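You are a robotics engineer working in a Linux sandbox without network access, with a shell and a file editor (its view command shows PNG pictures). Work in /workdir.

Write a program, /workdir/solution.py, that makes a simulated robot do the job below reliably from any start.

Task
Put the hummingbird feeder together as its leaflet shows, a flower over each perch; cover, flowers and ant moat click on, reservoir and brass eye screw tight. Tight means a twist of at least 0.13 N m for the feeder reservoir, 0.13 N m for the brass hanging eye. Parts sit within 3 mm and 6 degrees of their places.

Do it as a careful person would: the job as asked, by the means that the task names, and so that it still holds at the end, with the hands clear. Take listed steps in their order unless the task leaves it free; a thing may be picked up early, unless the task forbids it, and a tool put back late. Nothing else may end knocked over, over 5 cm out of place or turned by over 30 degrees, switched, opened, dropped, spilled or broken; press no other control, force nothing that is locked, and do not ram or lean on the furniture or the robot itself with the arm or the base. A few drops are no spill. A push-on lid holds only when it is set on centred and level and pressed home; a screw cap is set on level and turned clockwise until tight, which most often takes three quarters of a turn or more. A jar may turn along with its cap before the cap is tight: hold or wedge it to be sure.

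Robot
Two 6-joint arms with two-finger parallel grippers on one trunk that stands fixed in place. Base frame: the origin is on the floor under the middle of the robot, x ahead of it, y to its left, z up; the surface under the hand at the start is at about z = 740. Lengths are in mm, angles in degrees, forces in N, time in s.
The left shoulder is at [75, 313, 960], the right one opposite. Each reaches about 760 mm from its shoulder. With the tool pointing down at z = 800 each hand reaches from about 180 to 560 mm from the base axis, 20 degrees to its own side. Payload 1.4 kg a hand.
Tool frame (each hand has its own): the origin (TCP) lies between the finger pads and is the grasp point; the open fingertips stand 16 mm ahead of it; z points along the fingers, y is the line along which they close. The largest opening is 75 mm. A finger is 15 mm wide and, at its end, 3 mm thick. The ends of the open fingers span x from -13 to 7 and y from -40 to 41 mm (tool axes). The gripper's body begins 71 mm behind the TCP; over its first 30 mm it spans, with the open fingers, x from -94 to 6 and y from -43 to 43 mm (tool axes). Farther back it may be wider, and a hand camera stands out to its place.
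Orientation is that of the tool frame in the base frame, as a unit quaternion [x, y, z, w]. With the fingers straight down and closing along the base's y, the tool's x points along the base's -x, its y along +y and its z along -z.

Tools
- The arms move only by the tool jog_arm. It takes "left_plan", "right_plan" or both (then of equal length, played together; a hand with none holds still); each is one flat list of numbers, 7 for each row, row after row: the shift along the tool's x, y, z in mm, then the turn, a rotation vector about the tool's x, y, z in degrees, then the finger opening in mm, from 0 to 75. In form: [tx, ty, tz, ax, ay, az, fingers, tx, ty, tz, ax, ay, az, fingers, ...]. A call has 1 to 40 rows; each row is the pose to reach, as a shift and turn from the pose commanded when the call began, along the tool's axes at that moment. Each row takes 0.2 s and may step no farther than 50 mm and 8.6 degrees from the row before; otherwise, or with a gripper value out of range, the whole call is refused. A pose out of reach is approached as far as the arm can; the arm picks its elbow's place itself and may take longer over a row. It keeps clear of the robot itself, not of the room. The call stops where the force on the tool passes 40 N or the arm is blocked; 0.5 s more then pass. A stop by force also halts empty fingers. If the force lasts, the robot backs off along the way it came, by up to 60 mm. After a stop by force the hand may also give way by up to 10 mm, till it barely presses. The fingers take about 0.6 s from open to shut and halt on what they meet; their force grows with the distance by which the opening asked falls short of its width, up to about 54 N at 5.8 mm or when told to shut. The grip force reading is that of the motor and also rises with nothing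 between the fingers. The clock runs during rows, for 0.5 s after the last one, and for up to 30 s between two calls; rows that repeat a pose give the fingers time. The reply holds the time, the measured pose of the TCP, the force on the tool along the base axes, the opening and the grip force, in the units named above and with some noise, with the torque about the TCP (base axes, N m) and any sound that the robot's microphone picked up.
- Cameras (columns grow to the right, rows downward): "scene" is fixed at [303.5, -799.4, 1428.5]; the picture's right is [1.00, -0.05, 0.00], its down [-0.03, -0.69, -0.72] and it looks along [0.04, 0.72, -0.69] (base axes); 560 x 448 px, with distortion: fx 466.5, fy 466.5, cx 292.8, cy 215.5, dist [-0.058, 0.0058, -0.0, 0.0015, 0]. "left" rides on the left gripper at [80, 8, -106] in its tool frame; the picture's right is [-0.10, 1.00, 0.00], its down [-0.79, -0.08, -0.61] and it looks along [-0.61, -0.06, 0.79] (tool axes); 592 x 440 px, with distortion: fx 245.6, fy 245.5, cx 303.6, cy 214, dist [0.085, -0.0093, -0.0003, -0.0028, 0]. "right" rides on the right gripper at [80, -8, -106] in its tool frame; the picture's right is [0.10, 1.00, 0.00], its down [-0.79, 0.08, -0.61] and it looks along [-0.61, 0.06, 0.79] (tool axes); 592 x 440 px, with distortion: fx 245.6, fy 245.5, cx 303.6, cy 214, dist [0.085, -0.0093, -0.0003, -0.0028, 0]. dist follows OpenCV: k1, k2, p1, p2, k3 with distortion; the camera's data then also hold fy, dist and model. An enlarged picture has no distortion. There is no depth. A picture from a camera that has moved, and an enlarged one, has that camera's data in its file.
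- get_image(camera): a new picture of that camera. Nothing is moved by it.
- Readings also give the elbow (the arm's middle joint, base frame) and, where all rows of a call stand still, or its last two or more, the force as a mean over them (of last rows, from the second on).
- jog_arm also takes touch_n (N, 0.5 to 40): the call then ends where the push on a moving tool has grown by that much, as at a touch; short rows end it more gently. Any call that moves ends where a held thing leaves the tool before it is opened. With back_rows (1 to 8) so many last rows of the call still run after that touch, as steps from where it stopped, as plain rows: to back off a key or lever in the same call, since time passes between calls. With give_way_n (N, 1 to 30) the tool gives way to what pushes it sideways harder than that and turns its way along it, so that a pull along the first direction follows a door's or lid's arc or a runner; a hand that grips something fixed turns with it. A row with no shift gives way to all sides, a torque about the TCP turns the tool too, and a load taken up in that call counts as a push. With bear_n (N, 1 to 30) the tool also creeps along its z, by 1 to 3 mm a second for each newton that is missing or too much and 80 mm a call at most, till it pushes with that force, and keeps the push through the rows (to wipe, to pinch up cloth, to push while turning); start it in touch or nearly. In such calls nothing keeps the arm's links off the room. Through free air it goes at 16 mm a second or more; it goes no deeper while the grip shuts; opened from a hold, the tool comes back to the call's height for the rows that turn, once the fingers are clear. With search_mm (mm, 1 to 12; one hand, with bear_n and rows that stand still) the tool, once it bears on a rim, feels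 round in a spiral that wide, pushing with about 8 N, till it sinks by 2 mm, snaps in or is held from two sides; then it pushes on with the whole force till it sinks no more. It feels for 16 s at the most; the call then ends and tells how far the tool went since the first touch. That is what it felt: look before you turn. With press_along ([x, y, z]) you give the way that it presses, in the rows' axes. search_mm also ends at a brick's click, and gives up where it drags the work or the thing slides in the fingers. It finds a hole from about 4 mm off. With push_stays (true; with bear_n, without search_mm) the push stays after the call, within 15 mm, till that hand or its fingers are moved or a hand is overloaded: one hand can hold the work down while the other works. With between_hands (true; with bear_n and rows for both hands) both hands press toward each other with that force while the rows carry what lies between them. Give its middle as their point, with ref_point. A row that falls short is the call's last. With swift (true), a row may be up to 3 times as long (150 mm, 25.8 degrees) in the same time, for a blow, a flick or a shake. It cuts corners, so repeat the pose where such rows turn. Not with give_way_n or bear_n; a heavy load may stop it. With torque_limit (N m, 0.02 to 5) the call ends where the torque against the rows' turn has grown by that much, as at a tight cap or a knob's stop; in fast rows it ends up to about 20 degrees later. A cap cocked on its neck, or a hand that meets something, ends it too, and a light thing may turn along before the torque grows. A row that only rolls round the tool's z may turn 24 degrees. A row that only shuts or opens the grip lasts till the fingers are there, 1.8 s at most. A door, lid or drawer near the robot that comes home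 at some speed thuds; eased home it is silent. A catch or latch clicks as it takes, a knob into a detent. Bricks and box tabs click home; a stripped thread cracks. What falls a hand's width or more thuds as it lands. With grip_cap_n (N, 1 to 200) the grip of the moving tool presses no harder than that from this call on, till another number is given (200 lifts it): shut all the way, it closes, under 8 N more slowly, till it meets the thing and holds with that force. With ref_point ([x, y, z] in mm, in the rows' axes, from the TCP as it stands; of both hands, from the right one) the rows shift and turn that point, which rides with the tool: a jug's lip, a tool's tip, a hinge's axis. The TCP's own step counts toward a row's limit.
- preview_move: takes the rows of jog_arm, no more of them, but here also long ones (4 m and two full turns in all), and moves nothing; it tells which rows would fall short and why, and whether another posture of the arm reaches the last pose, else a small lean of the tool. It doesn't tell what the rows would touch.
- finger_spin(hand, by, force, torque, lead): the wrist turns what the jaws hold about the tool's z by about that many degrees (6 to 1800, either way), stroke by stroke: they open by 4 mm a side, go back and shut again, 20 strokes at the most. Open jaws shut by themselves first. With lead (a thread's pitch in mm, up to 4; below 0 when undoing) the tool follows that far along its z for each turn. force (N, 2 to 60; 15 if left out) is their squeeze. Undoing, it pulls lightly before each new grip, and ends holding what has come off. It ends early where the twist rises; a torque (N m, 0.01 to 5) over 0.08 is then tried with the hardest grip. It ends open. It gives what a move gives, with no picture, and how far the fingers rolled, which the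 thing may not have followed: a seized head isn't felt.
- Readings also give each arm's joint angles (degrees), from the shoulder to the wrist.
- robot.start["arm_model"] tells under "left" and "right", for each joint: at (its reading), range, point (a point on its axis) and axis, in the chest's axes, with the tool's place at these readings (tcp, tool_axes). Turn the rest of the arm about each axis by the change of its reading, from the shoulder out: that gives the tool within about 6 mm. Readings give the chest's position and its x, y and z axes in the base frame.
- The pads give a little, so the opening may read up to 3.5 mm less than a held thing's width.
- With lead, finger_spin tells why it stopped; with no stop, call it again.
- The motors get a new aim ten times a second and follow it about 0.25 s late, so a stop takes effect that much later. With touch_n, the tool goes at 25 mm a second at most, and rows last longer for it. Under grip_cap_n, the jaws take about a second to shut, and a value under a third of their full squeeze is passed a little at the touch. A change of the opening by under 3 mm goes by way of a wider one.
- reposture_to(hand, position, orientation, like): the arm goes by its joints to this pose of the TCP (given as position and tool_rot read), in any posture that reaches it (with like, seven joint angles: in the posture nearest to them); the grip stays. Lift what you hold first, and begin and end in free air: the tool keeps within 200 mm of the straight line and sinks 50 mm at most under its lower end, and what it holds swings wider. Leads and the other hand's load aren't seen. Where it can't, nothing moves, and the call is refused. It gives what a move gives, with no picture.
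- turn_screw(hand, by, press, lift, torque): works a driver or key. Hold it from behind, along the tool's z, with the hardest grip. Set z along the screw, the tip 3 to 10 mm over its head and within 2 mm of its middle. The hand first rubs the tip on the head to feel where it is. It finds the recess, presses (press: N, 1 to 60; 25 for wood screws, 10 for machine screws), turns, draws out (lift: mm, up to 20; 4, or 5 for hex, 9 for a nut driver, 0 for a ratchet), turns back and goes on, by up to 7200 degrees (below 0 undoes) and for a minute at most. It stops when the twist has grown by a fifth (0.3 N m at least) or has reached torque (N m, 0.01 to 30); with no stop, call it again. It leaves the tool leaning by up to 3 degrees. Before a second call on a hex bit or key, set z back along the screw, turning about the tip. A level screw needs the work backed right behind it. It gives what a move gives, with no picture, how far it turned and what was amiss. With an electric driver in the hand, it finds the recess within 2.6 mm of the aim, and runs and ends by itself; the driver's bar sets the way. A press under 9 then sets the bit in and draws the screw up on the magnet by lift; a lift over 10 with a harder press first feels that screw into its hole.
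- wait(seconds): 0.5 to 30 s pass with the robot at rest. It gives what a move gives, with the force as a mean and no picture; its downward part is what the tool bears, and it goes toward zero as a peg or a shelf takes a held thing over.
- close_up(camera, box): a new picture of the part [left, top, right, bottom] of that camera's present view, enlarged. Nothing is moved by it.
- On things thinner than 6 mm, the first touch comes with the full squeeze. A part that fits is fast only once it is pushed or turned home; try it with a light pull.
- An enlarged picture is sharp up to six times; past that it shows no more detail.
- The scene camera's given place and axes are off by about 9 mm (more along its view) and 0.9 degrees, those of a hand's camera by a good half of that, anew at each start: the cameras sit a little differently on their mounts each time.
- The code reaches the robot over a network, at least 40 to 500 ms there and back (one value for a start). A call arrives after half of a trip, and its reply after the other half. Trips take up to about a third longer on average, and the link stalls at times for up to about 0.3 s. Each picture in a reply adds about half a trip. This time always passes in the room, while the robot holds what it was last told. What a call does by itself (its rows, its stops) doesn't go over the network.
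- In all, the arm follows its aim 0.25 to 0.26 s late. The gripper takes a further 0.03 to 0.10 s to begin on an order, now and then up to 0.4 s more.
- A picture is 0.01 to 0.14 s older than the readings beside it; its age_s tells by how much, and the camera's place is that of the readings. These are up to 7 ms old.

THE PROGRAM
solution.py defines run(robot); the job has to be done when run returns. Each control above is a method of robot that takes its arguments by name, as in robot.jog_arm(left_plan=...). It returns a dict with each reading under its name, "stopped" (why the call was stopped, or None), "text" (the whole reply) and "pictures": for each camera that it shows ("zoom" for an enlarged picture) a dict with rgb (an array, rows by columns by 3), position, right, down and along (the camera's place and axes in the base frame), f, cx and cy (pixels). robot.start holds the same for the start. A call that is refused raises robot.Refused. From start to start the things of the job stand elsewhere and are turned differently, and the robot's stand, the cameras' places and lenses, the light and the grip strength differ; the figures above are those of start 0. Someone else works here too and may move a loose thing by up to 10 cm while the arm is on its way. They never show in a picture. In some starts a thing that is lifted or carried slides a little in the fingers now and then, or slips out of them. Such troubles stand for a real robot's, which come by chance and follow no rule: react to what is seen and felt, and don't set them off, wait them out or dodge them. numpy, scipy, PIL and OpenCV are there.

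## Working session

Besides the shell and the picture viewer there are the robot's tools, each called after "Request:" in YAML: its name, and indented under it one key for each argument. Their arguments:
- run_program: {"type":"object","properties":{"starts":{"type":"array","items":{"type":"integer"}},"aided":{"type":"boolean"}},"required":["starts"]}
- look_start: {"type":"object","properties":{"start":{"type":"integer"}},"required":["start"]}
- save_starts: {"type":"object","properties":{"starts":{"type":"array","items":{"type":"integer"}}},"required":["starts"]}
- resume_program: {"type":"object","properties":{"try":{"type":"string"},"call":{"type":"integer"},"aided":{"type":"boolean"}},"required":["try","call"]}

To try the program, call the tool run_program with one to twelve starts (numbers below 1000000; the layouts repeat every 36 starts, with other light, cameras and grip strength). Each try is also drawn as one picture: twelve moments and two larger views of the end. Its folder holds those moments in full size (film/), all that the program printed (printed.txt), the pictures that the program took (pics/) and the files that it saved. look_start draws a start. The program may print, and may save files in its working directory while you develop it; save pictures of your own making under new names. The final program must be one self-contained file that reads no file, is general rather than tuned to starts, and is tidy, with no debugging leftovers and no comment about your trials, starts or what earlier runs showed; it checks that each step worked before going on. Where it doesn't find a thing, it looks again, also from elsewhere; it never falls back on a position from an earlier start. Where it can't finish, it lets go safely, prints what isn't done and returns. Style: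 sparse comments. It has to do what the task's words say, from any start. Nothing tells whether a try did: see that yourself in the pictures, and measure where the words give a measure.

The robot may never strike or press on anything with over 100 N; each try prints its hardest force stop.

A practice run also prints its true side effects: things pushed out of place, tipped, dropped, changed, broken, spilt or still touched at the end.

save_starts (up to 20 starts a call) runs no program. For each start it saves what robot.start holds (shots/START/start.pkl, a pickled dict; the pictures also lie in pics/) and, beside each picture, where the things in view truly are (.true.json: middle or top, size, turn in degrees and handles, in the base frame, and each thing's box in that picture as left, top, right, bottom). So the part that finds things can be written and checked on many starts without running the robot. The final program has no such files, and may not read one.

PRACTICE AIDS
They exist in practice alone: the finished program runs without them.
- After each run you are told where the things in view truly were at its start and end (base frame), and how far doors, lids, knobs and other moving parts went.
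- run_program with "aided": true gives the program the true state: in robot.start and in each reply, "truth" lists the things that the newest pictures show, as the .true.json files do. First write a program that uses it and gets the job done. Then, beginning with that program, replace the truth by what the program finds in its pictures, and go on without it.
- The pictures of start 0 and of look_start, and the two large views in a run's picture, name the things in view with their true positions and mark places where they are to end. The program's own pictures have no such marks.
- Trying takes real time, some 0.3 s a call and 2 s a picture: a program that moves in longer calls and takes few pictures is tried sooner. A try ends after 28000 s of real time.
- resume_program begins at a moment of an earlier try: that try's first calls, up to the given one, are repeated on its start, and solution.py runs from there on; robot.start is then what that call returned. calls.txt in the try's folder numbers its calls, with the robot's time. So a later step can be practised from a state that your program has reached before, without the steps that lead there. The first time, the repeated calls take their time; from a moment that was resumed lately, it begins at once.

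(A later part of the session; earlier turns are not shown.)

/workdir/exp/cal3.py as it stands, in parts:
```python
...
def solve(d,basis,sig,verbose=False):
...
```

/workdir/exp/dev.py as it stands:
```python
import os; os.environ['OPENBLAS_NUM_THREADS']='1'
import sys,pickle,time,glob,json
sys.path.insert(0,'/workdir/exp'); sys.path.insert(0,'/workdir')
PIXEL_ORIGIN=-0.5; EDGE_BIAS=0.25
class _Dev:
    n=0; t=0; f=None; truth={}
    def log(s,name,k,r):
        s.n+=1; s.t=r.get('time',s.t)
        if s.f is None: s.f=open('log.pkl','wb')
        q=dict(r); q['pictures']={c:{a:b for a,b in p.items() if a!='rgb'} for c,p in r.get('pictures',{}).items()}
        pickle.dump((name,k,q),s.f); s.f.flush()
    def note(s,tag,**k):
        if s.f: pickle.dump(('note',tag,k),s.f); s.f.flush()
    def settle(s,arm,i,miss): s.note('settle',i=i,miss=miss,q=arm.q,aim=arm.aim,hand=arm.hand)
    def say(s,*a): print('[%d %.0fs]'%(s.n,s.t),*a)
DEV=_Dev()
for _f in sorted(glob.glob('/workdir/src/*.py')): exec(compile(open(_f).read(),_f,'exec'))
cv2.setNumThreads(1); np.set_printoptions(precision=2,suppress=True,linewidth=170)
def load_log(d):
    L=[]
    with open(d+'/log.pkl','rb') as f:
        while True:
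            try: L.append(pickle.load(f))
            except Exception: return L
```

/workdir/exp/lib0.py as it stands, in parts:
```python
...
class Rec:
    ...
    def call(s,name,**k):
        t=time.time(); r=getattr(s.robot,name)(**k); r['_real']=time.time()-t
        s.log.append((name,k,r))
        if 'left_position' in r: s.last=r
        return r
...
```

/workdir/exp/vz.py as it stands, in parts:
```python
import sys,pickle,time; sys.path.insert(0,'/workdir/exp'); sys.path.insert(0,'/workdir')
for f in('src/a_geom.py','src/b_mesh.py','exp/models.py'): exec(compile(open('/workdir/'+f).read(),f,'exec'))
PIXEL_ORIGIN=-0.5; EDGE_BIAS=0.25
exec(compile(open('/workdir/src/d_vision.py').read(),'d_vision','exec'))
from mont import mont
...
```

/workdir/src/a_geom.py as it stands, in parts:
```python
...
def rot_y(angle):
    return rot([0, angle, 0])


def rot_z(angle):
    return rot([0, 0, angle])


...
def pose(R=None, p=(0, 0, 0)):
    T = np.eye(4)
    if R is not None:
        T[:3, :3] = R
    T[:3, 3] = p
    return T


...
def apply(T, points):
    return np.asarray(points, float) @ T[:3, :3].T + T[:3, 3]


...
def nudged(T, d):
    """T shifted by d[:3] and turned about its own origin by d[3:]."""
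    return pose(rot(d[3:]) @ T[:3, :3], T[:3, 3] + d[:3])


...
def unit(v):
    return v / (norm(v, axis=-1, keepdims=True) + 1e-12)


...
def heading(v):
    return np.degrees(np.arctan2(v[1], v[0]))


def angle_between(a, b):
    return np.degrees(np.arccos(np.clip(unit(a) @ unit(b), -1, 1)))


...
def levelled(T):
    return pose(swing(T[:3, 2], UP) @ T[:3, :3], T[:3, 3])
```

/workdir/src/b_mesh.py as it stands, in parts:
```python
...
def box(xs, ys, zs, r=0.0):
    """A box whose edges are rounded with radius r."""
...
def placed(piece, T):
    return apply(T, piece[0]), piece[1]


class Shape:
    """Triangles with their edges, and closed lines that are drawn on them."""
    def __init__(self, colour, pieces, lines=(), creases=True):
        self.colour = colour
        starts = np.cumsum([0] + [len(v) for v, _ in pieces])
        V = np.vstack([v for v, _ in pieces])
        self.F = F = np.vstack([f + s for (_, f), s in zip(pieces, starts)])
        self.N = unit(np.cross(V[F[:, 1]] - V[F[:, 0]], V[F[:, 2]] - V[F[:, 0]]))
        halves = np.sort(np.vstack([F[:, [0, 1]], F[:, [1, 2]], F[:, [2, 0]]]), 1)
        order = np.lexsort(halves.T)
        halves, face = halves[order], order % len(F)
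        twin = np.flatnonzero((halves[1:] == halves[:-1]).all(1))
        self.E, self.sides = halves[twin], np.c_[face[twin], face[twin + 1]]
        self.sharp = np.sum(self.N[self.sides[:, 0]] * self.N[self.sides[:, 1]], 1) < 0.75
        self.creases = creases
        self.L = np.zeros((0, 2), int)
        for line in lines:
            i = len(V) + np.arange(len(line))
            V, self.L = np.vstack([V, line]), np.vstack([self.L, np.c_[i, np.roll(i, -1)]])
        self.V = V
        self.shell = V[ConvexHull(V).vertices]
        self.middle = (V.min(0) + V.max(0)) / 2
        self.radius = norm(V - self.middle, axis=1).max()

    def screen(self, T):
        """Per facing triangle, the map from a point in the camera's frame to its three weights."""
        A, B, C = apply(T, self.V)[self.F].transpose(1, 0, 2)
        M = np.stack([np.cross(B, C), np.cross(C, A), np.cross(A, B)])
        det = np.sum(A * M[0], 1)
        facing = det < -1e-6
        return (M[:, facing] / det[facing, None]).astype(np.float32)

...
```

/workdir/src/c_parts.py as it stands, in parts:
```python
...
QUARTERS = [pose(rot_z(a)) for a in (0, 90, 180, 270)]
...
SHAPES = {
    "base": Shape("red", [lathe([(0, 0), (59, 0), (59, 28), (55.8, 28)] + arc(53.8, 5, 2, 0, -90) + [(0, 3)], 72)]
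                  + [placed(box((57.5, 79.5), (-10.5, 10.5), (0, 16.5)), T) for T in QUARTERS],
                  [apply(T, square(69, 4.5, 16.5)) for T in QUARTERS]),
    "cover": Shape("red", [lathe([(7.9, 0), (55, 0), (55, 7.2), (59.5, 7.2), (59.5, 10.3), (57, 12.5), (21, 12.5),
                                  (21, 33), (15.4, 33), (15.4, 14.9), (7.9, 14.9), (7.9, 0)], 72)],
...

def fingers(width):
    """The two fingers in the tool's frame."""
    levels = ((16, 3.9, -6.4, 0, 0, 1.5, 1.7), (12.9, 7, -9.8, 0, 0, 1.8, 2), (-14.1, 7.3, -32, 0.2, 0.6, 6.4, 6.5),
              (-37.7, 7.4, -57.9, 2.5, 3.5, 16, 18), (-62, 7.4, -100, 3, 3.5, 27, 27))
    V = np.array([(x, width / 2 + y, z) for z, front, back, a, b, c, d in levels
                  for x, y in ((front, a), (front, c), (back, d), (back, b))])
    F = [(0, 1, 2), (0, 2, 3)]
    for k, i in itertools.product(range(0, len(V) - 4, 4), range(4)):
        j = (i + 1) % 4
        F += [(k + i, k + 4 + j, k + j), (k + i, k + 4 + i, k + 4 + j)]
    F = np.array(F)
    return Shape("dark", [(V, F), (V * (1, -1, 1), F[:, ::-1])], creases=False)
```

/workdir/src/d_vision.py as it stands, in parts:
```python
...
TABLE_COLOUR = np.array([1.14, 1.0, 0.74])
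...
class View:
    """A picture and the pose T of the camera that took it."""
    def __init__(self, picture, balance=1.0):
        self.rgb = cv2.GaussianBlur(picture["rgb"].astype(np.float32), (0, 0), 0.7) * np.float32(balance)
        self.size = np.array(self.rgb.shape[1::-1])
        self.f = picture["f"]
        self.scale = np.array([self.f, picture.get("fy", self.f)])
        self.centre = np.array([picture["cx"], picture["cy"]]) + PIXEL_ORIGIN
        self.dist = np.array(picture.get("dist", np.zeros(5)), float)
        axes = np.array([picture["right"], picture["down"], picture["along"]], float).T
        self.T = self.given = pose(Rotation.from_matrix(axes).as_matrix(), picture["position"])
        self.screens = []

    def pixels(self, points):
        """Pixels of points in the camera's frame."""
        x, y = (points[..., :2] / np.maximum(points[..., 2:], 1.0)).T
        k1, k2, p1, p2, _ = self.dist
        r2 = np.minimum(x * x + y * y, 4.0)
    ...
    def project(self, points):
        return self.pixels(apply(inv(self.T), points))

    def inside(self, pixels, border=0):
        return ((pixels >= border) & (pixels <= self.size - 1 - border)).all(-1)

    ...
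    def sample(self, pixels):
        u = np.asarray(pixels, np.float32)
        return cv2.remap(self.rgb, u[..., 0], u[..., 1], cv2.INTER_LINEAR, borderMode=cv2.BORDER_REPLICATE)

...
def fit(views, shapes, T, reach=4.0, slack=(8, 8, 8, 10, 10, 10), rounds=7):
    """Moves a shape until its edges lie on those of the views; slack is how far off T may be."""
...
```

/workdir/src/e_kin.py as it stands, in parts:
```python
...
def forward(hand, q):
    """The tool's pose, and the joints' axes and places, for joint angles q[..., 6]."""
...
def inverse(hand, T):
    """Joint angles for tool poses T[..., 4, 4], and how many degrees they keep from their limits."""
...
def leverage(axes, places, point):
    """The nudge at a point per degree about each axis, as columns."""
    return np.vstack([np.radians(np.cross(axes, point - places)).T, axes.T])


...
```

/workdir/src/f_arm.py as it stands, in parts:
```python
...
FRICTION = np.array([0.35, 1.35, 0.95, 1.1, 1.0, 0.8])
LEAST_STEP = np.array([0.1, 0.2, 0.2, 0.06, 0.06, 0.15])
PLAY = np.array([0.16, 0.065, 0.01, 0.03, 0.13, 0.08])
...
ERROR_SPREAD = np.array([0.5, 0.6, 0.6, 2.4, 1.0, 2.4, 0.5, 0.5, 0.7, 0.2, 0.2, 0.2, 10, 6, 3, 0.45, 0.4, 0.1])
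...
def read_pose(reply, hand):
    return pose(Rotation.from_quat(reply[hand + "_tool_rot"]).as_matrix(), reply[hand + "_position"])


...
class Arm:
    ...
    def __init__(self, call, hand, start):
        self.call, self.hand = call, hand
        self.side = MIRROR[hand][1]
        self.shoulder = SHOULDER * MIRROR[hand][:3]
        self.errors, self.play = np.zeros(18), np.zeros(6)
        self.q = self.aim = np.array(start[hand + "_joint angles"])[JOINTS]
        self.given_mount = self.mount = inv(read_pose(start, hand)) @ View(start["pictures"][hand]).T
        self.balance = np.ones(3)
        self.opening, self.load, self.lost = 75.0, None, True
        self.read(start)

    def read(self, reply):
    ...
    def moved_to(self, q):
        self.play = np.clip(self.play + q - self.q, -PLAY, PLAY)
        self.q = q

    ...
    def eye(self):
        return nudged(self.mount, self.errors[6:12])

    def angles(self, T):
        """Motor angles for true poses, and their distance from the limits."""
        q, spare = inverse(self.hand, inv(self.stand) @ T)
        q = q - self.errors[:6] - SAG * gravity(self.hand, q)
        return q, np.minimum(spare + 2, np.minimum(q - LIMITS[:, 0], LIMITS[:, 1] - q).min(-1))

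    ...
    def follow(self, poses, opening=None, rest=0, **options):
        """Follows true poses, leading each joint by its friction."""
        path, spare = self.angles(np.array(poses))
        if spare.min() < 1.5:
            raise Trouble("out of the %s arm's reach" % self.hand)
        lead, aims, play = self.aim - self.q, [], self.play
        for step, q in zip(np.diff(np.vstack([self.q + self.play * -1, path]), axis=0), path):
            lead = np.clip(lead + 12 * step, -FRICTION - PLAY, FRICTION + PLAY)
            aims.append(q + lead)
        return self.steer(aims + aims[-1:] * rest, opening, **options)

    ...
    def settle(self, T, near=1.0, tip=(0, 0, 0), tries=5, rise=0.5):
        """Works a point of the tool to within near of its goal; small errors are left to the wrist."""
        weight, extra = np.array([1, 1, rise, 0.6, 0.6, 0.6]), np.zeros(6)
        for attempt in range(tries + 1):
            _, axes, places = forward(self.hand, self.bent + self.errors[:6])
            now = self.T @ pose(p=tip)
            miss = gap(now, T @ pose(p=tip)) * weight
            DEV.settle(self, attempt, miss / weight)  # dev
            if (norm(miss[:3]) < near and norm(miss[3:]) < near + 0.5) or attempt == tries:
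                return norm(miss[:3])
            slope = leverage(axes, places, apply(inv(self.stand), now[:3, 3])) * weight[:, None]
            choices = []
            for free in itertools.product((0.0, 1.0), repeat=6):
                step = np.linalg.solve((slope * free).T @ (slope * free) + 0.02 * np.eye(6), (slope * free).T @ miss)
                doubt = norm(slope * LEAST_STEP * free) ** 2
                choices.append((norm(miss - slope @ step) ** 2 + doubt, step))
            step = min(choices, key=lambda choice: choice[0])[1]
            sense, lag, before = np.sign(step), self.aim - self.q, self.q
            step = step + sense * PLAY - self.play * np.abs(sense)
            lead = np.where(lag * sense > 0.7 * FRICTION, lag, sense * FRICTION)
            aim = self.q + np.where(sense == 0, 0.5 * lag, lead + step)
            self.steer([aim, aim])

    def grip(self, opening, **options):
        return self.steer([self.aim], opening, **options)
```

```bash
cd /workdir; cat > exp/an6.py <<'EOF'
exec(open('/workdir/exp/dev.py').read())
for d in sorted(glob.glob('runs/%s_*'%sys.argv[1])):
    L=load_log(d); S=[];cur=[]; J=[]
    for n,k,r in L:
        if k=='settle':
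            if r['i']==0: cur=[]; S.append(cur)
            cur.append(r)
        if k=='jump': J.append(np.r_[r['dt'],np.abs(r['miss'])])
    print(d,'jump dt/miss',np.median(J,0),np.max(J,0))
    for par in(0,1):
        X=S[par::2]
        print(' xy',[ '%.1f/%.1f'%tuple(np.percentile([norm(s[min(i,len(s)-1)]['miss'][:2]) for s in X],[50,90])) for i in range(7)],' z',[ '%.1f/%.1f'%tuple(np.percentile([abs(s[min(i,len(s)-1)]['miss'][2]) for s in X],[50,90])) for i in (0,1,2,6)])
for s in S[:6]:
    print()
    for a,b in zip(s,s[1:]+s[-1:]): print(a['miss'],'lag',a['aim']-a['q'],'daim',b['aim']-a['aim'],'dq',b['q']-a['q'])
EOF
python3 exp/an6.py 008
```

```text
runs/008_start16 jump dt/miss [1.3  2.57 2.93 3.33 0.5  0.89 3.43] [ 1.6  11.41  7.19  7.49  3.5   3.    4.55]
 xy ['2.0/2.6', '0.9/1.8', '0.7/1.6', '0.4/1.1', '0.3/0.7', '0.3/0.6', '0.3/1.0']  z ['2.9/4.3', '2.6/4.1', '1.3/2.8', '0.7/1.5']
 xy ['2.5/3.3', '1.1/2.0', '0.7/1.1', '0.4/1.0', '0.4/0.8', '0.3/0.7', '0.3/0.6']  z ['0.7/1.5', '0.7/1.4', '0.7/1.3', '0.6/1.1']
runs/008_start18 jump dt/miss [1.55 3.52 2.9  2.82 0.43 0.62 3.47] [2.   7.83 7.42 7.2  1.3  2.26 4.03]
 xy ['2.7/4.3', '1.0/2.4', '0.6/1.5', '0.5/1.7', '0.4/1.4', '0.2/1.0', '0.2/1.0']  z ['2.3/3.4', '1.9/2.8', '1.4/2.4', '0.9/1.3']
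 xy ['2.4/3.2', '1.0/1.9', '0.8/1.9', '0.5/1.3', '0.3/1.1', '0.3/0.8', '0.2/0.8']  z ['0.9/1.3', '1.0/1.5', '1.0/1.5', '1.0/1.4']
runs/008_start2 jump dt/miss [1.25 4.39 2.87 3.2  0.58 0.99 3.03] [ 1.8  10.14  9.62  7.35  2.78  2.93  3.93]
 xy ['2.8/3.9', '1.3/1.8', '0.8/1.3', '0.5/1.0', '0.3/1.2', '0.3/1.6', '0.3/0.8']  z ['1.8/2.8', '1.3/2.7', '1.2/2.5', '1.1/1.5']
 xy ['2.1/3.3', '0.8/1.6', '0.7/1.2', '0.3/1.3', '0.3/0.7', '0.2/0.7', '0.2/1.1']  z ['1.1/1.5', '0.9/1.6', '1.1/1.6', '0.8/1.2']

[ 2.5  -1.26 -0.6  -0.32 -0.58  0.03] lag [-0.4   1.38  1.04 -1.84  1.21  0.75] daim [ 0.2  -0.69 -0.52 -0.61  0.34 -0.38] dq [ 0.06 -0.05  0.09 -0.92  0.53 -0.01]
[-0.89  0.21 -0.21 -0.06  0.35 -0.04] lag [-0.26  0.74  0.43 -1.54  1.03  0.38] daim [ 0.13 -0.37 -0.21  2.87 -2.47 -0.19] dq [-0.04  0.03 -0.08  0.18 -0.32 -0.1 ]
[-0.64  0.19 -0.44 -0.07  0.27 -0.03] lag [-0.09  0.33  0.29  1.16 -1.12  0.29] daim [ 0.05 -0.17 -0.15  0.13 -0.13 -0.15] dq [ 0.01 -0.05  0.1   0.04 -0.    0.  ]
[-0.21 -0.26 -0.11 -0.15  0.18 -0.03] lag [-0.06  0.22  0.04  1.25 -1.24  0.15] daim [0. 0. 0. 0. 0. 0.] dq [0. 0. 0. 0. 0. 0.]

[-3.04  2.11 -0.11 -0.15  0.18 -0.03] lag [-0.06  0.22  0.04  1.25 -1.24  0.15] daim [ 0.03 -0.11 -0.02  0.83 -0.29 -0.07] dq [ 0.08 -0.03 -0.03  1.01 -0.22 -0.01]
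[ 0.22 -0.54 -0.26 -0.73 -0.63  0.  ] lag [-0.1   0.14  0.06  1.07 -1.31  0.09] daim [ 0.05 -0.07 -0.03 -2.38 -0.07 -0.04] dq [-0.06  0.06 -0.09  0.02 -0.24  0.02]
[ 0.46  0.24 -0.61 -0.52 -0.76  0.03] lag [ 0.01  0.01  0.12 -1.33 -1.13  0.03] daim [-0.01 -0.01 -0.06  0.66  2.57 -0.01] dq [-0.03 -0.03  0.09 -0.14  0.35  0.01]
[ 0.3   0.06 -0.34 -0.57 -0.69  0.02] lag [ 0.03  0.04 -0.03 -0.52  1.09  0.  ] daim [0. 0. 0. 0. 0. 0.] dq [0. 0. 0. 0. 0. 0.]

[ 2.89 -1.26  1.44 -0.64 -0.47  0.2 ] lag [ 0.13  1.12  0.98 -1.7   0.99  0.77] daim [-0.06 -2.82 -0.49 -0.56  0.51 -0.39] dq [-0.07 -0.14  0.15 -1.07  0.42  0.01]
[-0.28  0.98  2.01 -0.15  0.4   0.11] lag [ 0.14 -1.56  0.34 -1.18  1.09  0.38] daim [-0.07 -0.3  -0.17  2.68  0.1  -0.19] dq [-0.08 -0.04  0.02  0.36  0.09 -0.09]
[ 0.29 -0.24  1.89 -0.43  0.31  0.1 ] lag [ 0.15 -1.82  0.14  1.14  1.1   0.28] daim [-0.08 -0.27 -0.07 -0.57 -0.55 -0.14] dq [ 0.02 -0.   -0.02  0.07 -0.    0.01]
[ 0.44 -0.45  1.85 -0.47  0.27  0.1 ] lag [ 0.06 -2.09  0.1   0.5   0.55  0.13] daim [-0.03 -0.29 -0.05 -0.25 -0.28 -0.07] dq [-0.02 -0.4   0.01 -0.02 -0.13 -0.01]
[ 0.09  0.02 -0.82 -0.16  0.51  0.1 ] lag [ 0.05 -1.99  0.04  0.27  0.41  0.08] daim [-0.02  0.99 -0.02 -0.14 -0.2  -0.04] dq [-0.03 -0.03 -0.02  0.01  0.01 -0.01]
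[ 0.04  0.09 -1.04 -0.13  0.53  0.1 ] lag [ 0.05 -0.97  0.04  0.13  0.2   0.05] daim [-0.03  0.48 -0.02 -0.06 -0.1  -0.03] dq [-0.06  0.11 -0.11  0.08  0.02  0.03]
[-0.15  0.35 -1.52 -0.1   0.55  0.1 ] lag [ 0.09 -0.6   0.13 -0.02  0.08 -0.01] daim [0. 0. 0. 0. 0. 0.] dq [0. 0. 0. 0. 0. 0.]

[ 0.11 -0.76 -1.52 -0.1   0.55  0.1 ] lag [ 0.09 -0.6   0.13 -0.02  0.08 -0.01] daim [-0.05  2.2  -0.07 -1.38 -1.37  0.  ] dq [ 0.13  0.21 -0.09  0.   -0.09  0.07]
[-0.02 -0.59 -0.64 -0.17  0.5   0.1 ] lag [-0.09  1.4   0.16 -1.4  -1.2  -0.08] daim [ 0.04 -0.7  -0.08 -0.16 -0.2   0.04] dq [ 0.01 -0.01 -0.   -0.19 -0.14 -0.06]
[-0.15 -0.03 -0.66 -0.03  0.51  0.11] lag [-0.05  0.7   0.08 -1.37 -1.26  0.03] daim [0. 0. 0. 0. 0. 0.] dq [0. 0. 0. 0. 0. 0.]

[ 2.89 -2.34  1.09 -0.4  -0.44 -0.12] lag [ 0.39  1.51  0.47 -1.37  0.65 -0.85] daim [-0.19 -0.76 -0.24 -0.85 -2.14  0.43] dq [ 0.01  0.02  0.01 -0.74 -0.4   0.11]
[ 0.44 -0.48  1.07  0.06  0.11 -0.09] lag [ 0.19  0.74  0.23 -1.48 -1.08 -0.53] daim [-0.09 -0.37 -0.11 -0.14 -0.07  0.27] dq [-0.02 -0.03  0.02 -0.42 -0.02  0.03]
[-0.97  0.36  1.05  0.27  0.45 -0.08] lag [ 0.12  0.4   0.09 -1.21 -1.13 -0.3 ] daim [-0.06 -0.2  -0.05  2.61  0.56  0.15] dq [-0.05  0.04 -0.02  0.27  0.11 -0.13]
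[-0.2  -0.06  1.16  0.16  0.26 -0.08] lag [ 0.11  0.16  0.07  1.13 -0.67 -0.02] daim [-0.06 -0.08 -0.04 -0.56  0.34  0.01] dq [ 0.02  0.    0.03 -0.05  0.1   0.11]
[-0.13 -0.1   1.24  0.16  0.24 -0.08] lag [ 0.03  0.08  0.    0.61 -0.43 -0.12] daim [-0.02 -0.04 -0.   -0.31  0.22  0.06] dq [-0.1  -0.   -0.   -0.02 -0.04  0.01]
[-0.13 -0.1   1.24  0.16  0.24 -0.08] lag [ 0.11  0.04  0.    0.32 -0.17 -0.07] daim [-0.06 -0.02 -0.   -0.16  0.09  0.04] dq [-0.05  0.   -0.04  0.05  0.01 -0.02]
[-0.24 -0.04  1.16  0.17  0.26 -0.08] lag [ 0.11  0.02  0.04  0.11 -0.1  -0.02] daim [0. 0. 0. 0. 0. 0.] dq [0. 0. 0. 0. 0. 0.]

[ 0.61  0.86  1.16  0.17  0.26 -0.08] lag [ 0.11  0.02  0.04  0.11 -0.1  -0.02] daim [-0.05 -0.01 -0.02 -0.05  1.53  0.01] dq [ 0.03 -0.    0.02 -0.06  0.22 -0.  ]
[ 0.4   0.54  1.16  0.06  0.33 -0.11] lag [ 0.03  0.01  0.    0.11  1.21 -0.01] daim [-0.01 -0.01 -0.   -0.06  0.21  0.  ] dq [-0.01  0.03 -0.   -0.02  0.28  0.03]
[-0.03 -0.16  1.29 -0.18  0.46 -0.17] lag [ 0.02 -0.02  0.    0.08  1.14 -0.03] daim [-0.01  0.01 -0.   -0.04 -2.47  0.02] dq [-0.1   0.    0.    0.03 -0.37 -0.02]
[ 0.12  0.11  1.32 -0.09  0.4  -0.15] lag [ 0.11 -0.01 -0.    0.01 -0.96  0.01] daim [-0.05  0.01  0.   -0.01  0.48 -0.  ] dq [-0.02 -0.01  0.01 -0.02  0.02 -0.01]
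[ 0.17  0.09  1.36 -0.1   0.39 -0.15] lag [ 0.07  0.   -0.01  0.03 -0.5   0.01] daim [-0.04 -0.    0.   -0.01  0.25 -0.01] dq [ 0.11  0.   -0.    0.01  0.16  0.04]
[ 0.17  0.09  1.36 -0.1   0.39 -0.15] lag [-0.08 -0.   -0.   -0.   -0.41 -0.03] daim [0.04 0.   0.   0.   0.21 0.02] dq [ 0.    0.01  0.   -0.01  0.    0.  ]
[ 0.18  0.09  1.39 -0.1   0.39 -0.15] lag [-0.04 -0.01 -0.    0.01 -0.21 -0.02] daim [0. 0. 0. 0. 0. 0.] dq [0. 0. 0. 0. 0. 0.]
```

```bash
cd /workdir
cat >> src/c_parts.py <<'EOF'
class Tube:
    def __init__(self, outer, low, high, inner=None):
        self.radii = (-outer if inner is None else inner, outer)
        self.span = np.array([self.radii, (low, high)], float)

    def distance(self, p):
        return distance_to_span(np.stack([np.hypot(p[..., 0], p[..., 1]), p[..., 2]], -1), self.span)


class Block:
    def __init__(self, xs, ys, zs, R=np.eye(3)):
        self.span, self.R = np.array([xs, ys, zs], float), R

    def distance(self, p):
        return distance_to_span(p @ self.R, self.span)


def distance_to_span(p, span):
    d = np.maximum(span[:, 0] - p, p - span[:, 1])
    return norm(np.maximum(d, 0), axis=-1) + np.minimum(d.max(-1), 0)


SOLIDS = {
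    "base": [Tube(59, 0, 28, 55.8), Tube(59, 0, 3)]
            + [Block((57, 79.5), (-10.5, 10.5), (0, 16.5), T[:3, :3]) for T in QUARTERS],
    "cover": [Tube(59.5, 0, 12.5), Tube(21, 0, 33, 15.4)],
    "perch": [Block((-7, 7), (-7, 7), (0, 14)), Block((-4, 4), (-4, 4), (-12, 0)),
              Block((0, 35), (-3, 3), (3, 9)), Block((32, 38), (-15, 15), (3, 9))],
    "flower": [Tube(4.5, 0, 9), Tube(11, 9, 15), Tube(14, 15, 21)],
    "gasket": [Tube(14.5, 0, 5.6)],
    "reservoir": [Tube(14.2, 0, 20), Tube(21, 20, 30), Tube(28, 30, 115), Tube(8, 115, 124)],
    "moat": [Tube(16, 0, 12), Tube(26.5, 12, 34), Tube(3, 34, 42)],
    "eye": [Tube(9, 0, 12), Block((-14.2, 14.2), (-2.4, 2.4), (12, 40.2))],
    "board": [Block((-125, 125), (-75, 75), (0, 19))],
    "stand": [Tube(36, 0, 17)],
    "leaflet": [Block((-4, 200), (-212, 212), (0, 330), rot_y(36))],
}
COUNTS = {"base": 1, "cover": 1, "perch": 4, "flower": 4, "gasket": 1, "reservoir": 1, "moat": 1, "eye": 1}
# The turn about its own axis after which a part looks the same; 0 for any turn.
SYMMETRY = {"base": 90, "cover": 90, "perch": 360, "flower": 60, "gasket": 0, "reservoir": 0, "moat": 0, "eye": 180}
# What each part goes on, and where.
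SEATS = {
    "cover": ("base", [pose(p=(0, 0, 20.8))]),
    "perch": ("base", [T @ pose(p=(69, 0, 16.5)) for T in QUARTERS]),
    "flower": ("cover", [T @ pose(p=(41, 0, 3.5)) for T in QUARTERS]),
    "gasket": ("cover", [pose(p=(0, 0, 14.9))]),
    "reservoir": ("cover", [pose(p=(0, 0, 20.5))]),
    "moat": ("reservoir", [pose(p=(0, 0, 115))]),
    "eye": ("moat", [pose(p=(0, 0, 34))]),
}


EOF
python3 - <<'EOF'
exec(open('/workdir/exp/dev.py').read())
# stable rest poses from hull + centre of volume
for k in('perch','flower','eye','moat','reservoir','cover'):
    S=SHAPES[k]; g=np.stack(np.meshgrid(*[np.arange(a,b,1. if S.radius<40 else 2.) for a,b in zip(S.V.min(0)+.5,S.V.max(0))]),-1).reshape(-1,3)
    ins=np.min([s.distance(g) for s in SOLIDS[k]],0)<0; c=g[ins].mean(0)
    from scipy.optimize import minimize
    found={}
    rng=np.random.default_rng(0)
    for i in range(150):
        n=unit(rng.normal(size=3))
        for st in (.05,)*60+(.01,)*40:
            low=S.shell[np.argmin(S.shell@n)]-c; n=unit(n+st*unit(low-n*(low@n)))
        key=(int(round(angle_between(n,UP)/4)*4),int(round(heading(n)/10)*10) if k in('perch','eye') else 0); found[key]=found.get(key,0)+1
    print(k,c,sorted(found.items(),key=lambda x:-x[1])[:8])
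EOF
```

```text
perch [10.3   0.    4.51] [((76, -80), 23), ((172, 180), 19), ((172, -180), 16), ((76, 80), 15), ((88, 80), 14), ((24, -180), 12), ((24, 180), 10), ((88, -80), 7)]
flower [ 0.07 -0.02 14.73] [((68, 0), 99), ((180, 0), 37), ((64, 0), 13), ((60, 0), 1)]
eye [-0.1  -0.18 17.19] [((104, -90), 51), ((104, 90), 48), ((100, 100), 6), ((104, -80), 4), ((104, 80), 4), ((92, -120), 3), ((100, -80), 3), ((104, -100), 3)]
moat [ 0.    0.   20.29] [((80, 0), 64), ((60, 0), 39), ((160, 0), 18), ((164, 0), 17), ((0, 0), 11), ((180, 0), 1)]
reservoir [-0.03 -0.03 66.74] [((92, 0), 76), ((88, 0), 73), ((180, 0), 1)]
cover [0.   0.   6.97] [((0, 0), 81), ((180, 0), 69)]
```

```bash
cd /workdir; python3 - <<'EOF'
s=open('src/b_mesh.py').read()
s=s.replace('''        self.colour = colour
        starts''','''        self.colour, self.pieces, self.lines = colour, pieces, lines
        starts''')
s=s.rstrip('\n')+'''


def joined(members):
    """One shape from (shape, pose) pairs of one colour."""
    return Shape(members[0][0].colour, [placed(piece, T) for shape, T in members for piece in shape.pieces],
                 [apply(T, line) for shape, T in members for line in shape.lines])


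'''
open('src/b_mesh.py','w').write(s)
s=open('src/d_vision.py').read()
s=s.replace("self.T = self.given = pose(","self.T = pose(")
s=s.replace('''        self.screens = []
''','''        self.screens = []

    def hide(self, shape, T, spare):
        """Notes a shape that may hide others, give or take spare mm."""
        self.screens.append((shape.screen(inv(self.T) @ T), spare))
''')
open('src/d_vision.py','w').write(s)
s=open('src/f_arm.py').read()
s=s.replace('''        self.given_mount = self.mount = inv(read_pose(start, hand)) @ View(start["pictures"][hand]).T
''','''        self.lens = View(start["pictures"][hand])
        self.given_mount = self.mount = inv(read_pose(start, hand)) @ self.lens.T
''')
s=s.replace("lead, aims, play = self.aim - self.q, [], self.play","lead, aims = self.aim - self.q, []").replace("self.q + self.play * -1","self.q - self.play")
s=s.replace('''            sense, lag, before = np.sign(step), self.aim - self.q, self.q
            step = step + sense * PLAY - self.play * np.abs(sense)
            lead = np.where(lag * sense > 0.7 * FRICTION, lag, sense * FRICTION)
''','''            sense, lag = np.sign(step), self.aim - self.q
            step = step + sense * PLAY - self.play * np.abs(sense)
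            stuck = np.abs(self.q - before) < 0.3
            lead = sense * np.clip(lag * sense, FRICTION + 0.7 * LEAST_STEP, np.where(stuck, 2.5, 1.25) * FRICTION)
            before = self.q
''').replace("weight, extra = np.array([1, 1, rise, 0.6, 0.6, 0.6]), np.zeros(6)","weight, before = np.array([1, 1, rise, 0.6, 0.6, 0.6]), self.q + 1")
s=s.rstrip('\n')+'''

    def picture(self, box=None):
        """A picture of the hand's camera, or of a box in it, with the hand noted as hiding things."""
        if box is None:
            view = View(self.call("get_image", camera=self.hand)["pictures"][self.hand], self.balance)
        else:
            view = View(self.call("close_up", camera=self.hand, box=box)["pictures"]["zoom"], self.balance)
        self.moved_to(inverse(self.hand, view.T @ inv(self.given_mount))[0])
        view.T = self.T @ self.eye
        view.hide(fingers(max(self.width, 0)), self.T, 0.8)
        view.hide(PALM, self.T, 2.0)
        view.arm, view.bent = self, self.bent
        view.call = DEV.n  # dev
        return view

    def close_up(self, points, spare=6.0):
        """An enlarged picture that takes in these points and spare mm around them."""
        self.lens.T = self.T @ self.eye
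        pixels = self.lens.project(points)
        spare = spare * self.lens.f / norm(np.mean(points, 0) - self.lens.T[:3, 3])
        low = np.clip(pixels.min(0) - spare, 0, self.lens.size)
        high = np.clip(pixels.max(0) + spare, 0, self.lens.size)
        size = np.minimum(max((high - low).max(), 130), self.lens.size)
        low = np.clip((low + high - size) / 2, 0, self.lens.size - size)
        return self.picture([int(x) for x in (*low, *(low + size))])


'''
open('src/f_arm.py','w').write(s)
s=open('src/c_parts.py').read()
s=s.replace('''class Tube:''','''PALM = Shape("dark", [box((-100, 9), (-62, 62), (-100, -60))])


class Tube:''')
open('src/c_parts.py','w').write(s)
EOF
cat > src/g_world.py <<'EOF'
# ---------------------------------------------------------------- what is where

class Thing:
    """A part or an obstacle. Once fitted, it has a parent and a place on it."""

    def __init__(self, kind, T):
        self.kind, self.pose = kind, T
        self.parent = self.hand = self.stay = None

    @property
    def T(self):
        carrier = self.hand or self.parent
        return self.pose if carrier is None else carrier.T @ self.pose

    @property
    def shape(self):
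        return SHAPES[self.kind]

    @property
    def middle(self):
        return apply(self.T, self.shape.middle)

    def put(self, T, parent=None, hand=None):
        carrier = hand or parent
        self.parent, self.hand = parent, hand
        self.pose = T if carrier is None else inv(carrier.T) @ T

    def distance(self, points):
        local = apply(inv(self.T), points)
        return np.min([solid.distance(local) for solid in SOLIDS[self.kind]], 0)


class Stay:
    """A part standing level at one place, with the sightings of it there."""

    def __init__(self, T):
        self.T, self.sightings = T, []

    def add(self, view, found):
        info = np.linalg.inv(np.linalg.inv(found.info + 1e-6 * np.eye(6)) + np.diag([0.4] * 3 + [0.2] * 3) ** 2)
        self.sightings.append((view.arm, view.bent, inv(view.T) @ found.T, info))


def calibrate(arms, stays, rounds=3):
    """Finds the arms' errors that make all sightings agree with each other and with the table."""
    size = 18 * len(arms)
    for _ in range(rounds):
        H = np.diag(np.tile(ERROR_SPREAD, len(arms)) ** -2.0)
        g = -H @ np.concatenate([arm.errors for arm in arms])
        eliminated = []
        for stay in stays:
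            own = np.diag([1e-6, 1e-6, 6, 100, 100, 1e-4])
            pull = own @ np.r_[0, 0, TABLE - stay.T[2, 3], gap(stay.T, levelled(stay.T))[3:]]
            cross = np.zeros((6, size))
            for arm, bent, seen, info in stay.sightings:
                tool, axes, places = forward(arm.hand, bent + arm.errors[:6])
                stand = arm.stand
                camera = stand @ tool @ arm.eye
                miss, at, R = gap(stay.T, camera @ seen), stay.T[:3, 3], tool[:3, :3]
                slope, k = np.zeros((6, size)), 18 * arms.index(arm)
                slope[:, k:k + 18] = np.hstack([leverage(axes, apply(stand, places), at), np.vstack([R, 0 * R]),
                                                leverage(R.T, camera[:3, 3], at), np.eye(6)[:, :3],
                                                leverage(np.eye(3), arm.shoulder, at)])
                W = info / np.sqrt(1 + miss @ info @ miss / 12)
                H += slope.T @ W @ slope
                g -= slope.T @ W @ miss
                own, pull, cross = own + W, pull + W @ miss, cross + W @ slope
            free, tied = np.linalg.solve(own, pull), np.linalg.solve(own, cross)
            H -= cross.T @ tied
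            g += cross.T @ free
            eliminated.append((free, tied))
        step = np.linalg.solve(H, g)
        for k, arm in enumerate(arms):
            arm.errors = arm.errors + step[18 * k:18 * k + 18]
        for stay, (free, tied) in zip(stays, eliminated):
            stay.T = nudged(stay.T, free + tied @ step)


def colour_balance(view):
    """Gains that give the table its usual colour."""
    grid = np.array(list(itertools.product(range(330, 620, 10), range(-450, 450, 10), [TABLE])), float)
    pixels = view.project(grid[apply(inv(view.T), grid)[:, 2] > 20])
    rgb = view.sample(pixels[view.inside(pixels)][None])[0]
    rgb = rgb[rgb[:, 1] >= np.percentile(rgb[:, 1], 60)]
    return TABLE_COLOUR / np.median(rgb / rgb[:, 1:2], 0)


def find_mount(arm):
    """Finds where the camera sits by the outline of the fingers at three openings."""
    views, shapes = [], []
    for opening in (40, 0, 75):
        arm.grip(opening)
        view = arm.picture([150, 130, 450, 355])
        view.T, view.screens = arm.given_mount, []
        views.append(view)
        shapes.append(fingers(max(arm.width, 0), 4))
    best = max((fit(views, shapes, pose(p=(x, y, 0)), 8, (8, 8, 8, 0.3, 0.3, 0.3), 9)
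                for x in (-5, 5) for y in (-5, 5)), key=lambda found: found.score)
    DEV.say("mount", arm.hand, gap(np.eye(4), best.T), round(best.score, 2))  # dev
    arm.mount = inv(best.T) @ arm.given_mount
    return best.score


EOF
sed -i 's/^def fingers(width):/def fingers(width, length=5):/; s/for z, front, back, a, b, c, d in levels$/for z, front, back, a, b, c, d in levels[:length]/' src/c_parts.py
cat > src/h_plan.py <<'EOF'
# ---------------------------------------------------------------- planning

def hand_balls(width):
    """Balls (x, y, z, radius) that fill the hand, in the tool's frame."""
    balls = []
    for z in (15.5, 12, 6, 0, -7, -14, -23, -32, -42, -52):
        back = np.interp(-z, (-16, -13, 14, 38, 62), (-6.4, -9.5, -32, -58, -100))
        thick = np.interp(-z, (-16, 14, 38, 62), (1.7, 6.5, 17, 27))
        spare = np.interp(-z, (-6, 14, 52), (0.3, 1.5, 4))
        xs = np.linspace(back, 4.5 if z > 14 else 7, int((7 - back) / (6 + spare * 2)) + 2)
        balls += [(x, side * (width / 2 + y), z, spare) for x in xs for y in (2 * spare, thick) for side in (-1, 1)]
    reach = max(32, width / 2 + 16)
    balls += [(x, y, -78, 19) for x in range(-5, -95, -21) for y in np.linspace(-reach, reach, 5)]
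    balls += [(-44, 0, z, 38) for z in range(-115, -200, -27)] + [(-105, 0, -180, 52)]
    balls += [(x, 0, -122, 10) for x in range(0, 70, 16)] + [(89, 0, -119, 25)]
    return np.array(balls)


def clearance(points, radii, things):
    """How far the balls keep from the table and from things."""
    least = (points[..., 2] - radii).min() - TABLE
    for thing in things:
        if thing.kind == "leaflet" or norm(points - thing.T[:3, 3], axis=-1).min() < 200:
            least = min(least, (thing.distance(points) - radii).min())
    return least


def body(arm, q, width, grasp=None):
    """Balls in the base frame for hand, forearm and load, at motor angles q[n, 6]."""
    T, _, places = forward(arm.hand, q + arm.errors[:6])
    T, places = arm.stand @ T, apply(arm.stand, places)
    balls = hand_balls(width)
    if grasp is not None:
        kind, in_hand = grasp
        shell = SHAPES[kind].shell
        balls = np.vstack([balls, np.pad(apply(in_hand, shell[::len(shell) // 60 + 1]), ((0, 0), (0, 1)))])
    shares = np.array([0, 0.35, 0.7, 1])[:, None]
    forearm = places[:, 2:3] * shares + places[:, 3:4] * (1 - shares)
    points = np.concatenate([balls[:, :3] @ T[:, :3, :3].transpose(0, 2, 1) + T[:, None, :3, 3], forearm], 1)
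    return points, np.r_[balls[:, 3], [52] * 4]


class Grasp:
    """The tool's pose in a part's frame, and the part's width there."""

    def __init__(self, frame, lean, pad, width, cost):
        self.T = frame @ pose(DOWN @ rot_y(lean)) @ pose(p=(-pad[0], 0, -pad[1]))
        self.lean, self.width, self.cost = lean, width, cost


def grasps(kind):
    """All ways to hold a kind of part: where the pads touch it, how deep, and how the tool leans to it."""
    around, ends = range(0, 360, 15), (0, 180)
    holds = {
        "base": [(pose(rot_z(a)) @ pose(rot_z(b), (0, 57.4, 21)), 3.2, (6,)) for a in around for b in ends]
                + [(T @ pose(rot_z(b), (71, 0, 10)), 21, (10, 13)) for T in QUARTERS for b in ends],
        "cover": [(pose(rot_z(a), (0, 0, 25)), 42, (7, 11)) for a in around],
        "perch": [(pose(rot_z(a), (x, 0, 7)), 14, (9, 11.5, 14)) for a in ends for x in (0, 3)],
        "flower": [(pose(rot_z(a), (0, 0, 20)), 27, (8, 11)) for a in around],
        "gasket": [(pose(rot_z(a), (0, 0, 4)), 29, (13.5, 14.5)) for a in around],
        "reservoir": [(pose(rot_z(a), (0, 0, 95)), 56, (0,)) for a in around],
        "moat": [(pose(rot_z(a), (0, 0, 32)), 53, (2, 8)) for a in around],
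        "eye": [(pose(rot_z(a), (0, 0, 26)), 4.7, (5, 9)) for a in ends],
    }[kind]
    leans = range(-80, 81, 10) if kind in ("perch", "flower", "reservoir", "eye") else range(-50, 31, 10)
    return [Grasp(frame, lean, (np.interp(lean, (-30, 0, 30), (1.5, -1, -3)), depth), width, 0.7 * k)
            for frame, width, depths in holds for lean in leans for k, depth in enumerate(depths)]


def strain(arm, T):
    """What it costs an arm to work at poses T; infinite where it can't."""
    q, spare = arm.angles(T)
    lean = np.degrees(np.arccos(np.clip(-T[..., 2, 2], -1, 1)))
    across = np.clip(-arm.side * T[..., 1, 3] - 60, 0, None)
    return np.where((spare > 4) & (lean < 75), (lean / 22) ** 2 + 3 * np.exp((4 - spare) / 7) + across / 40, np.inf)


def lifted(T, by):
    T = T.copy()
    T[..., 2, 3] += by
    return T


def backed(T, by):
    return T @ pose(p=(0, 0, -by))


def room(arm, poses, width, things):
    return clearance(*body(arm, arm.angles(np.array(poses))[0], width), things)


def choose(arms, thing, goals, things, options=None, goal_weight=1.5):
    """The arm, grasp, opening and goal with which a part is best taken to one of the goals, or None."""
    options = options or grasps(thing.kind)
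    G, goals = np.array([grasp.T for grasp in options]), np.array(goals)
    others = [other for other in things if other is not thing]
    ranked = []
    for arm in arms:
        at = thing.T @ G
        cost = np.max([strain(arm, T) for T in (at, backed(at, 55), lifted(at, 45))], 0) + [g.cost for g in options]
        ok = np.flatnonzero(np.isfinite(cost))
        there = goals[None] @ G[ok, None]
        total = cost[ok, None] + goal_weight * np.maximum(strain(arm, there), strain(arm, lifted(there, 60)))
        ranked += [(total[i, j], arm, ok[i], j) for i, j in zip(*np.nonzero(np.isfinite(total)))]
    ranked.sort(key=lambda entry: entry[0])
    takes, best, checks = {}, (np.inf, None), 0
    for cost, arm, i, j in ranked:
        if cost >= best[0] or checks > 500:
            break
        grasp = options[i]
        if (arm, i) not in takes:
            takes[arm, i] = take_room(arm, thing, grasp, others)
            checks += 1
        spare, opening = takes[arm, i]
        if spare < 0.8 or cost + tightness(spare) >= best[0]:
            continue
        there = goals[j] @ grasp.T
        left = room(arm, [there, lifted(there, 14), backed(there, 25)], grasp.width + 6, others)
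        checks += 1
        total = cost + tightness(spare) + tightness(left)
        if left > 0.8 and total < best[0]:
            best = total, (arm, grasp, opening, goals[j])
    DEV.say("choose", thing.kind, len(ranked), checks, "%.1f" % best[0], best[1] and (best[1][0].hand, best[1][1].lean, best[1][2]))  # dev
    return best[1]


def tightness(spare):
    return 3 * np.exp(-spare / 2)


def take_room(arm, thing, grasp, others):
    """The room that the hand has to take a part, and the opening for it."""
    at = thing.T @ grasp.T
    way = [at, backed(at, 15), backed(at, 35), backed(at, 55)]
    best = (-np.inf, 0)
    for extra in (22, 14, 9):
        opening = min(grasp.width + extra, 75)
        spare = min(room(arm, way, opening, others + [thing]), extra / 3)
        best = max(best, (spare, opening))
        if spare > 2:
            break
    return best


def route(arm, goal, things):
    """Joint angles to pass on the way to a goal so that nothing is touched, or None."""
    def tucked(q):
        return np.array([q[0], 5, 85, np.clip(q[1:4].sum() - 90, 40, 82), 90, q[5]])

    load = arm.load and (arm.load.kind, arm.load.pose)
    things = [thing for thing in things if thing is not arm.load]

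    def least(q):
        return clearance(*body(arm, q, arm.opening, load), things)

    need = min(22, least(np.array([arm.q, goal])) - 3)
    for stops in ([], [tucked(arm.q)], [tucked(goal)], [tucked(arm.q), tucked(goal)]):
        legs = zip([arm.q] + stops, stops + [goal])
        if all(least(np.linspace(a, b, int(np.abs(b - a)[:4].max() / 2.5 + np.abs(b - a).max() / 10) + 2)) > need
               for a, b in legs):
            break
    return stops + [goal]


EOF
```

```text
(no output)
```

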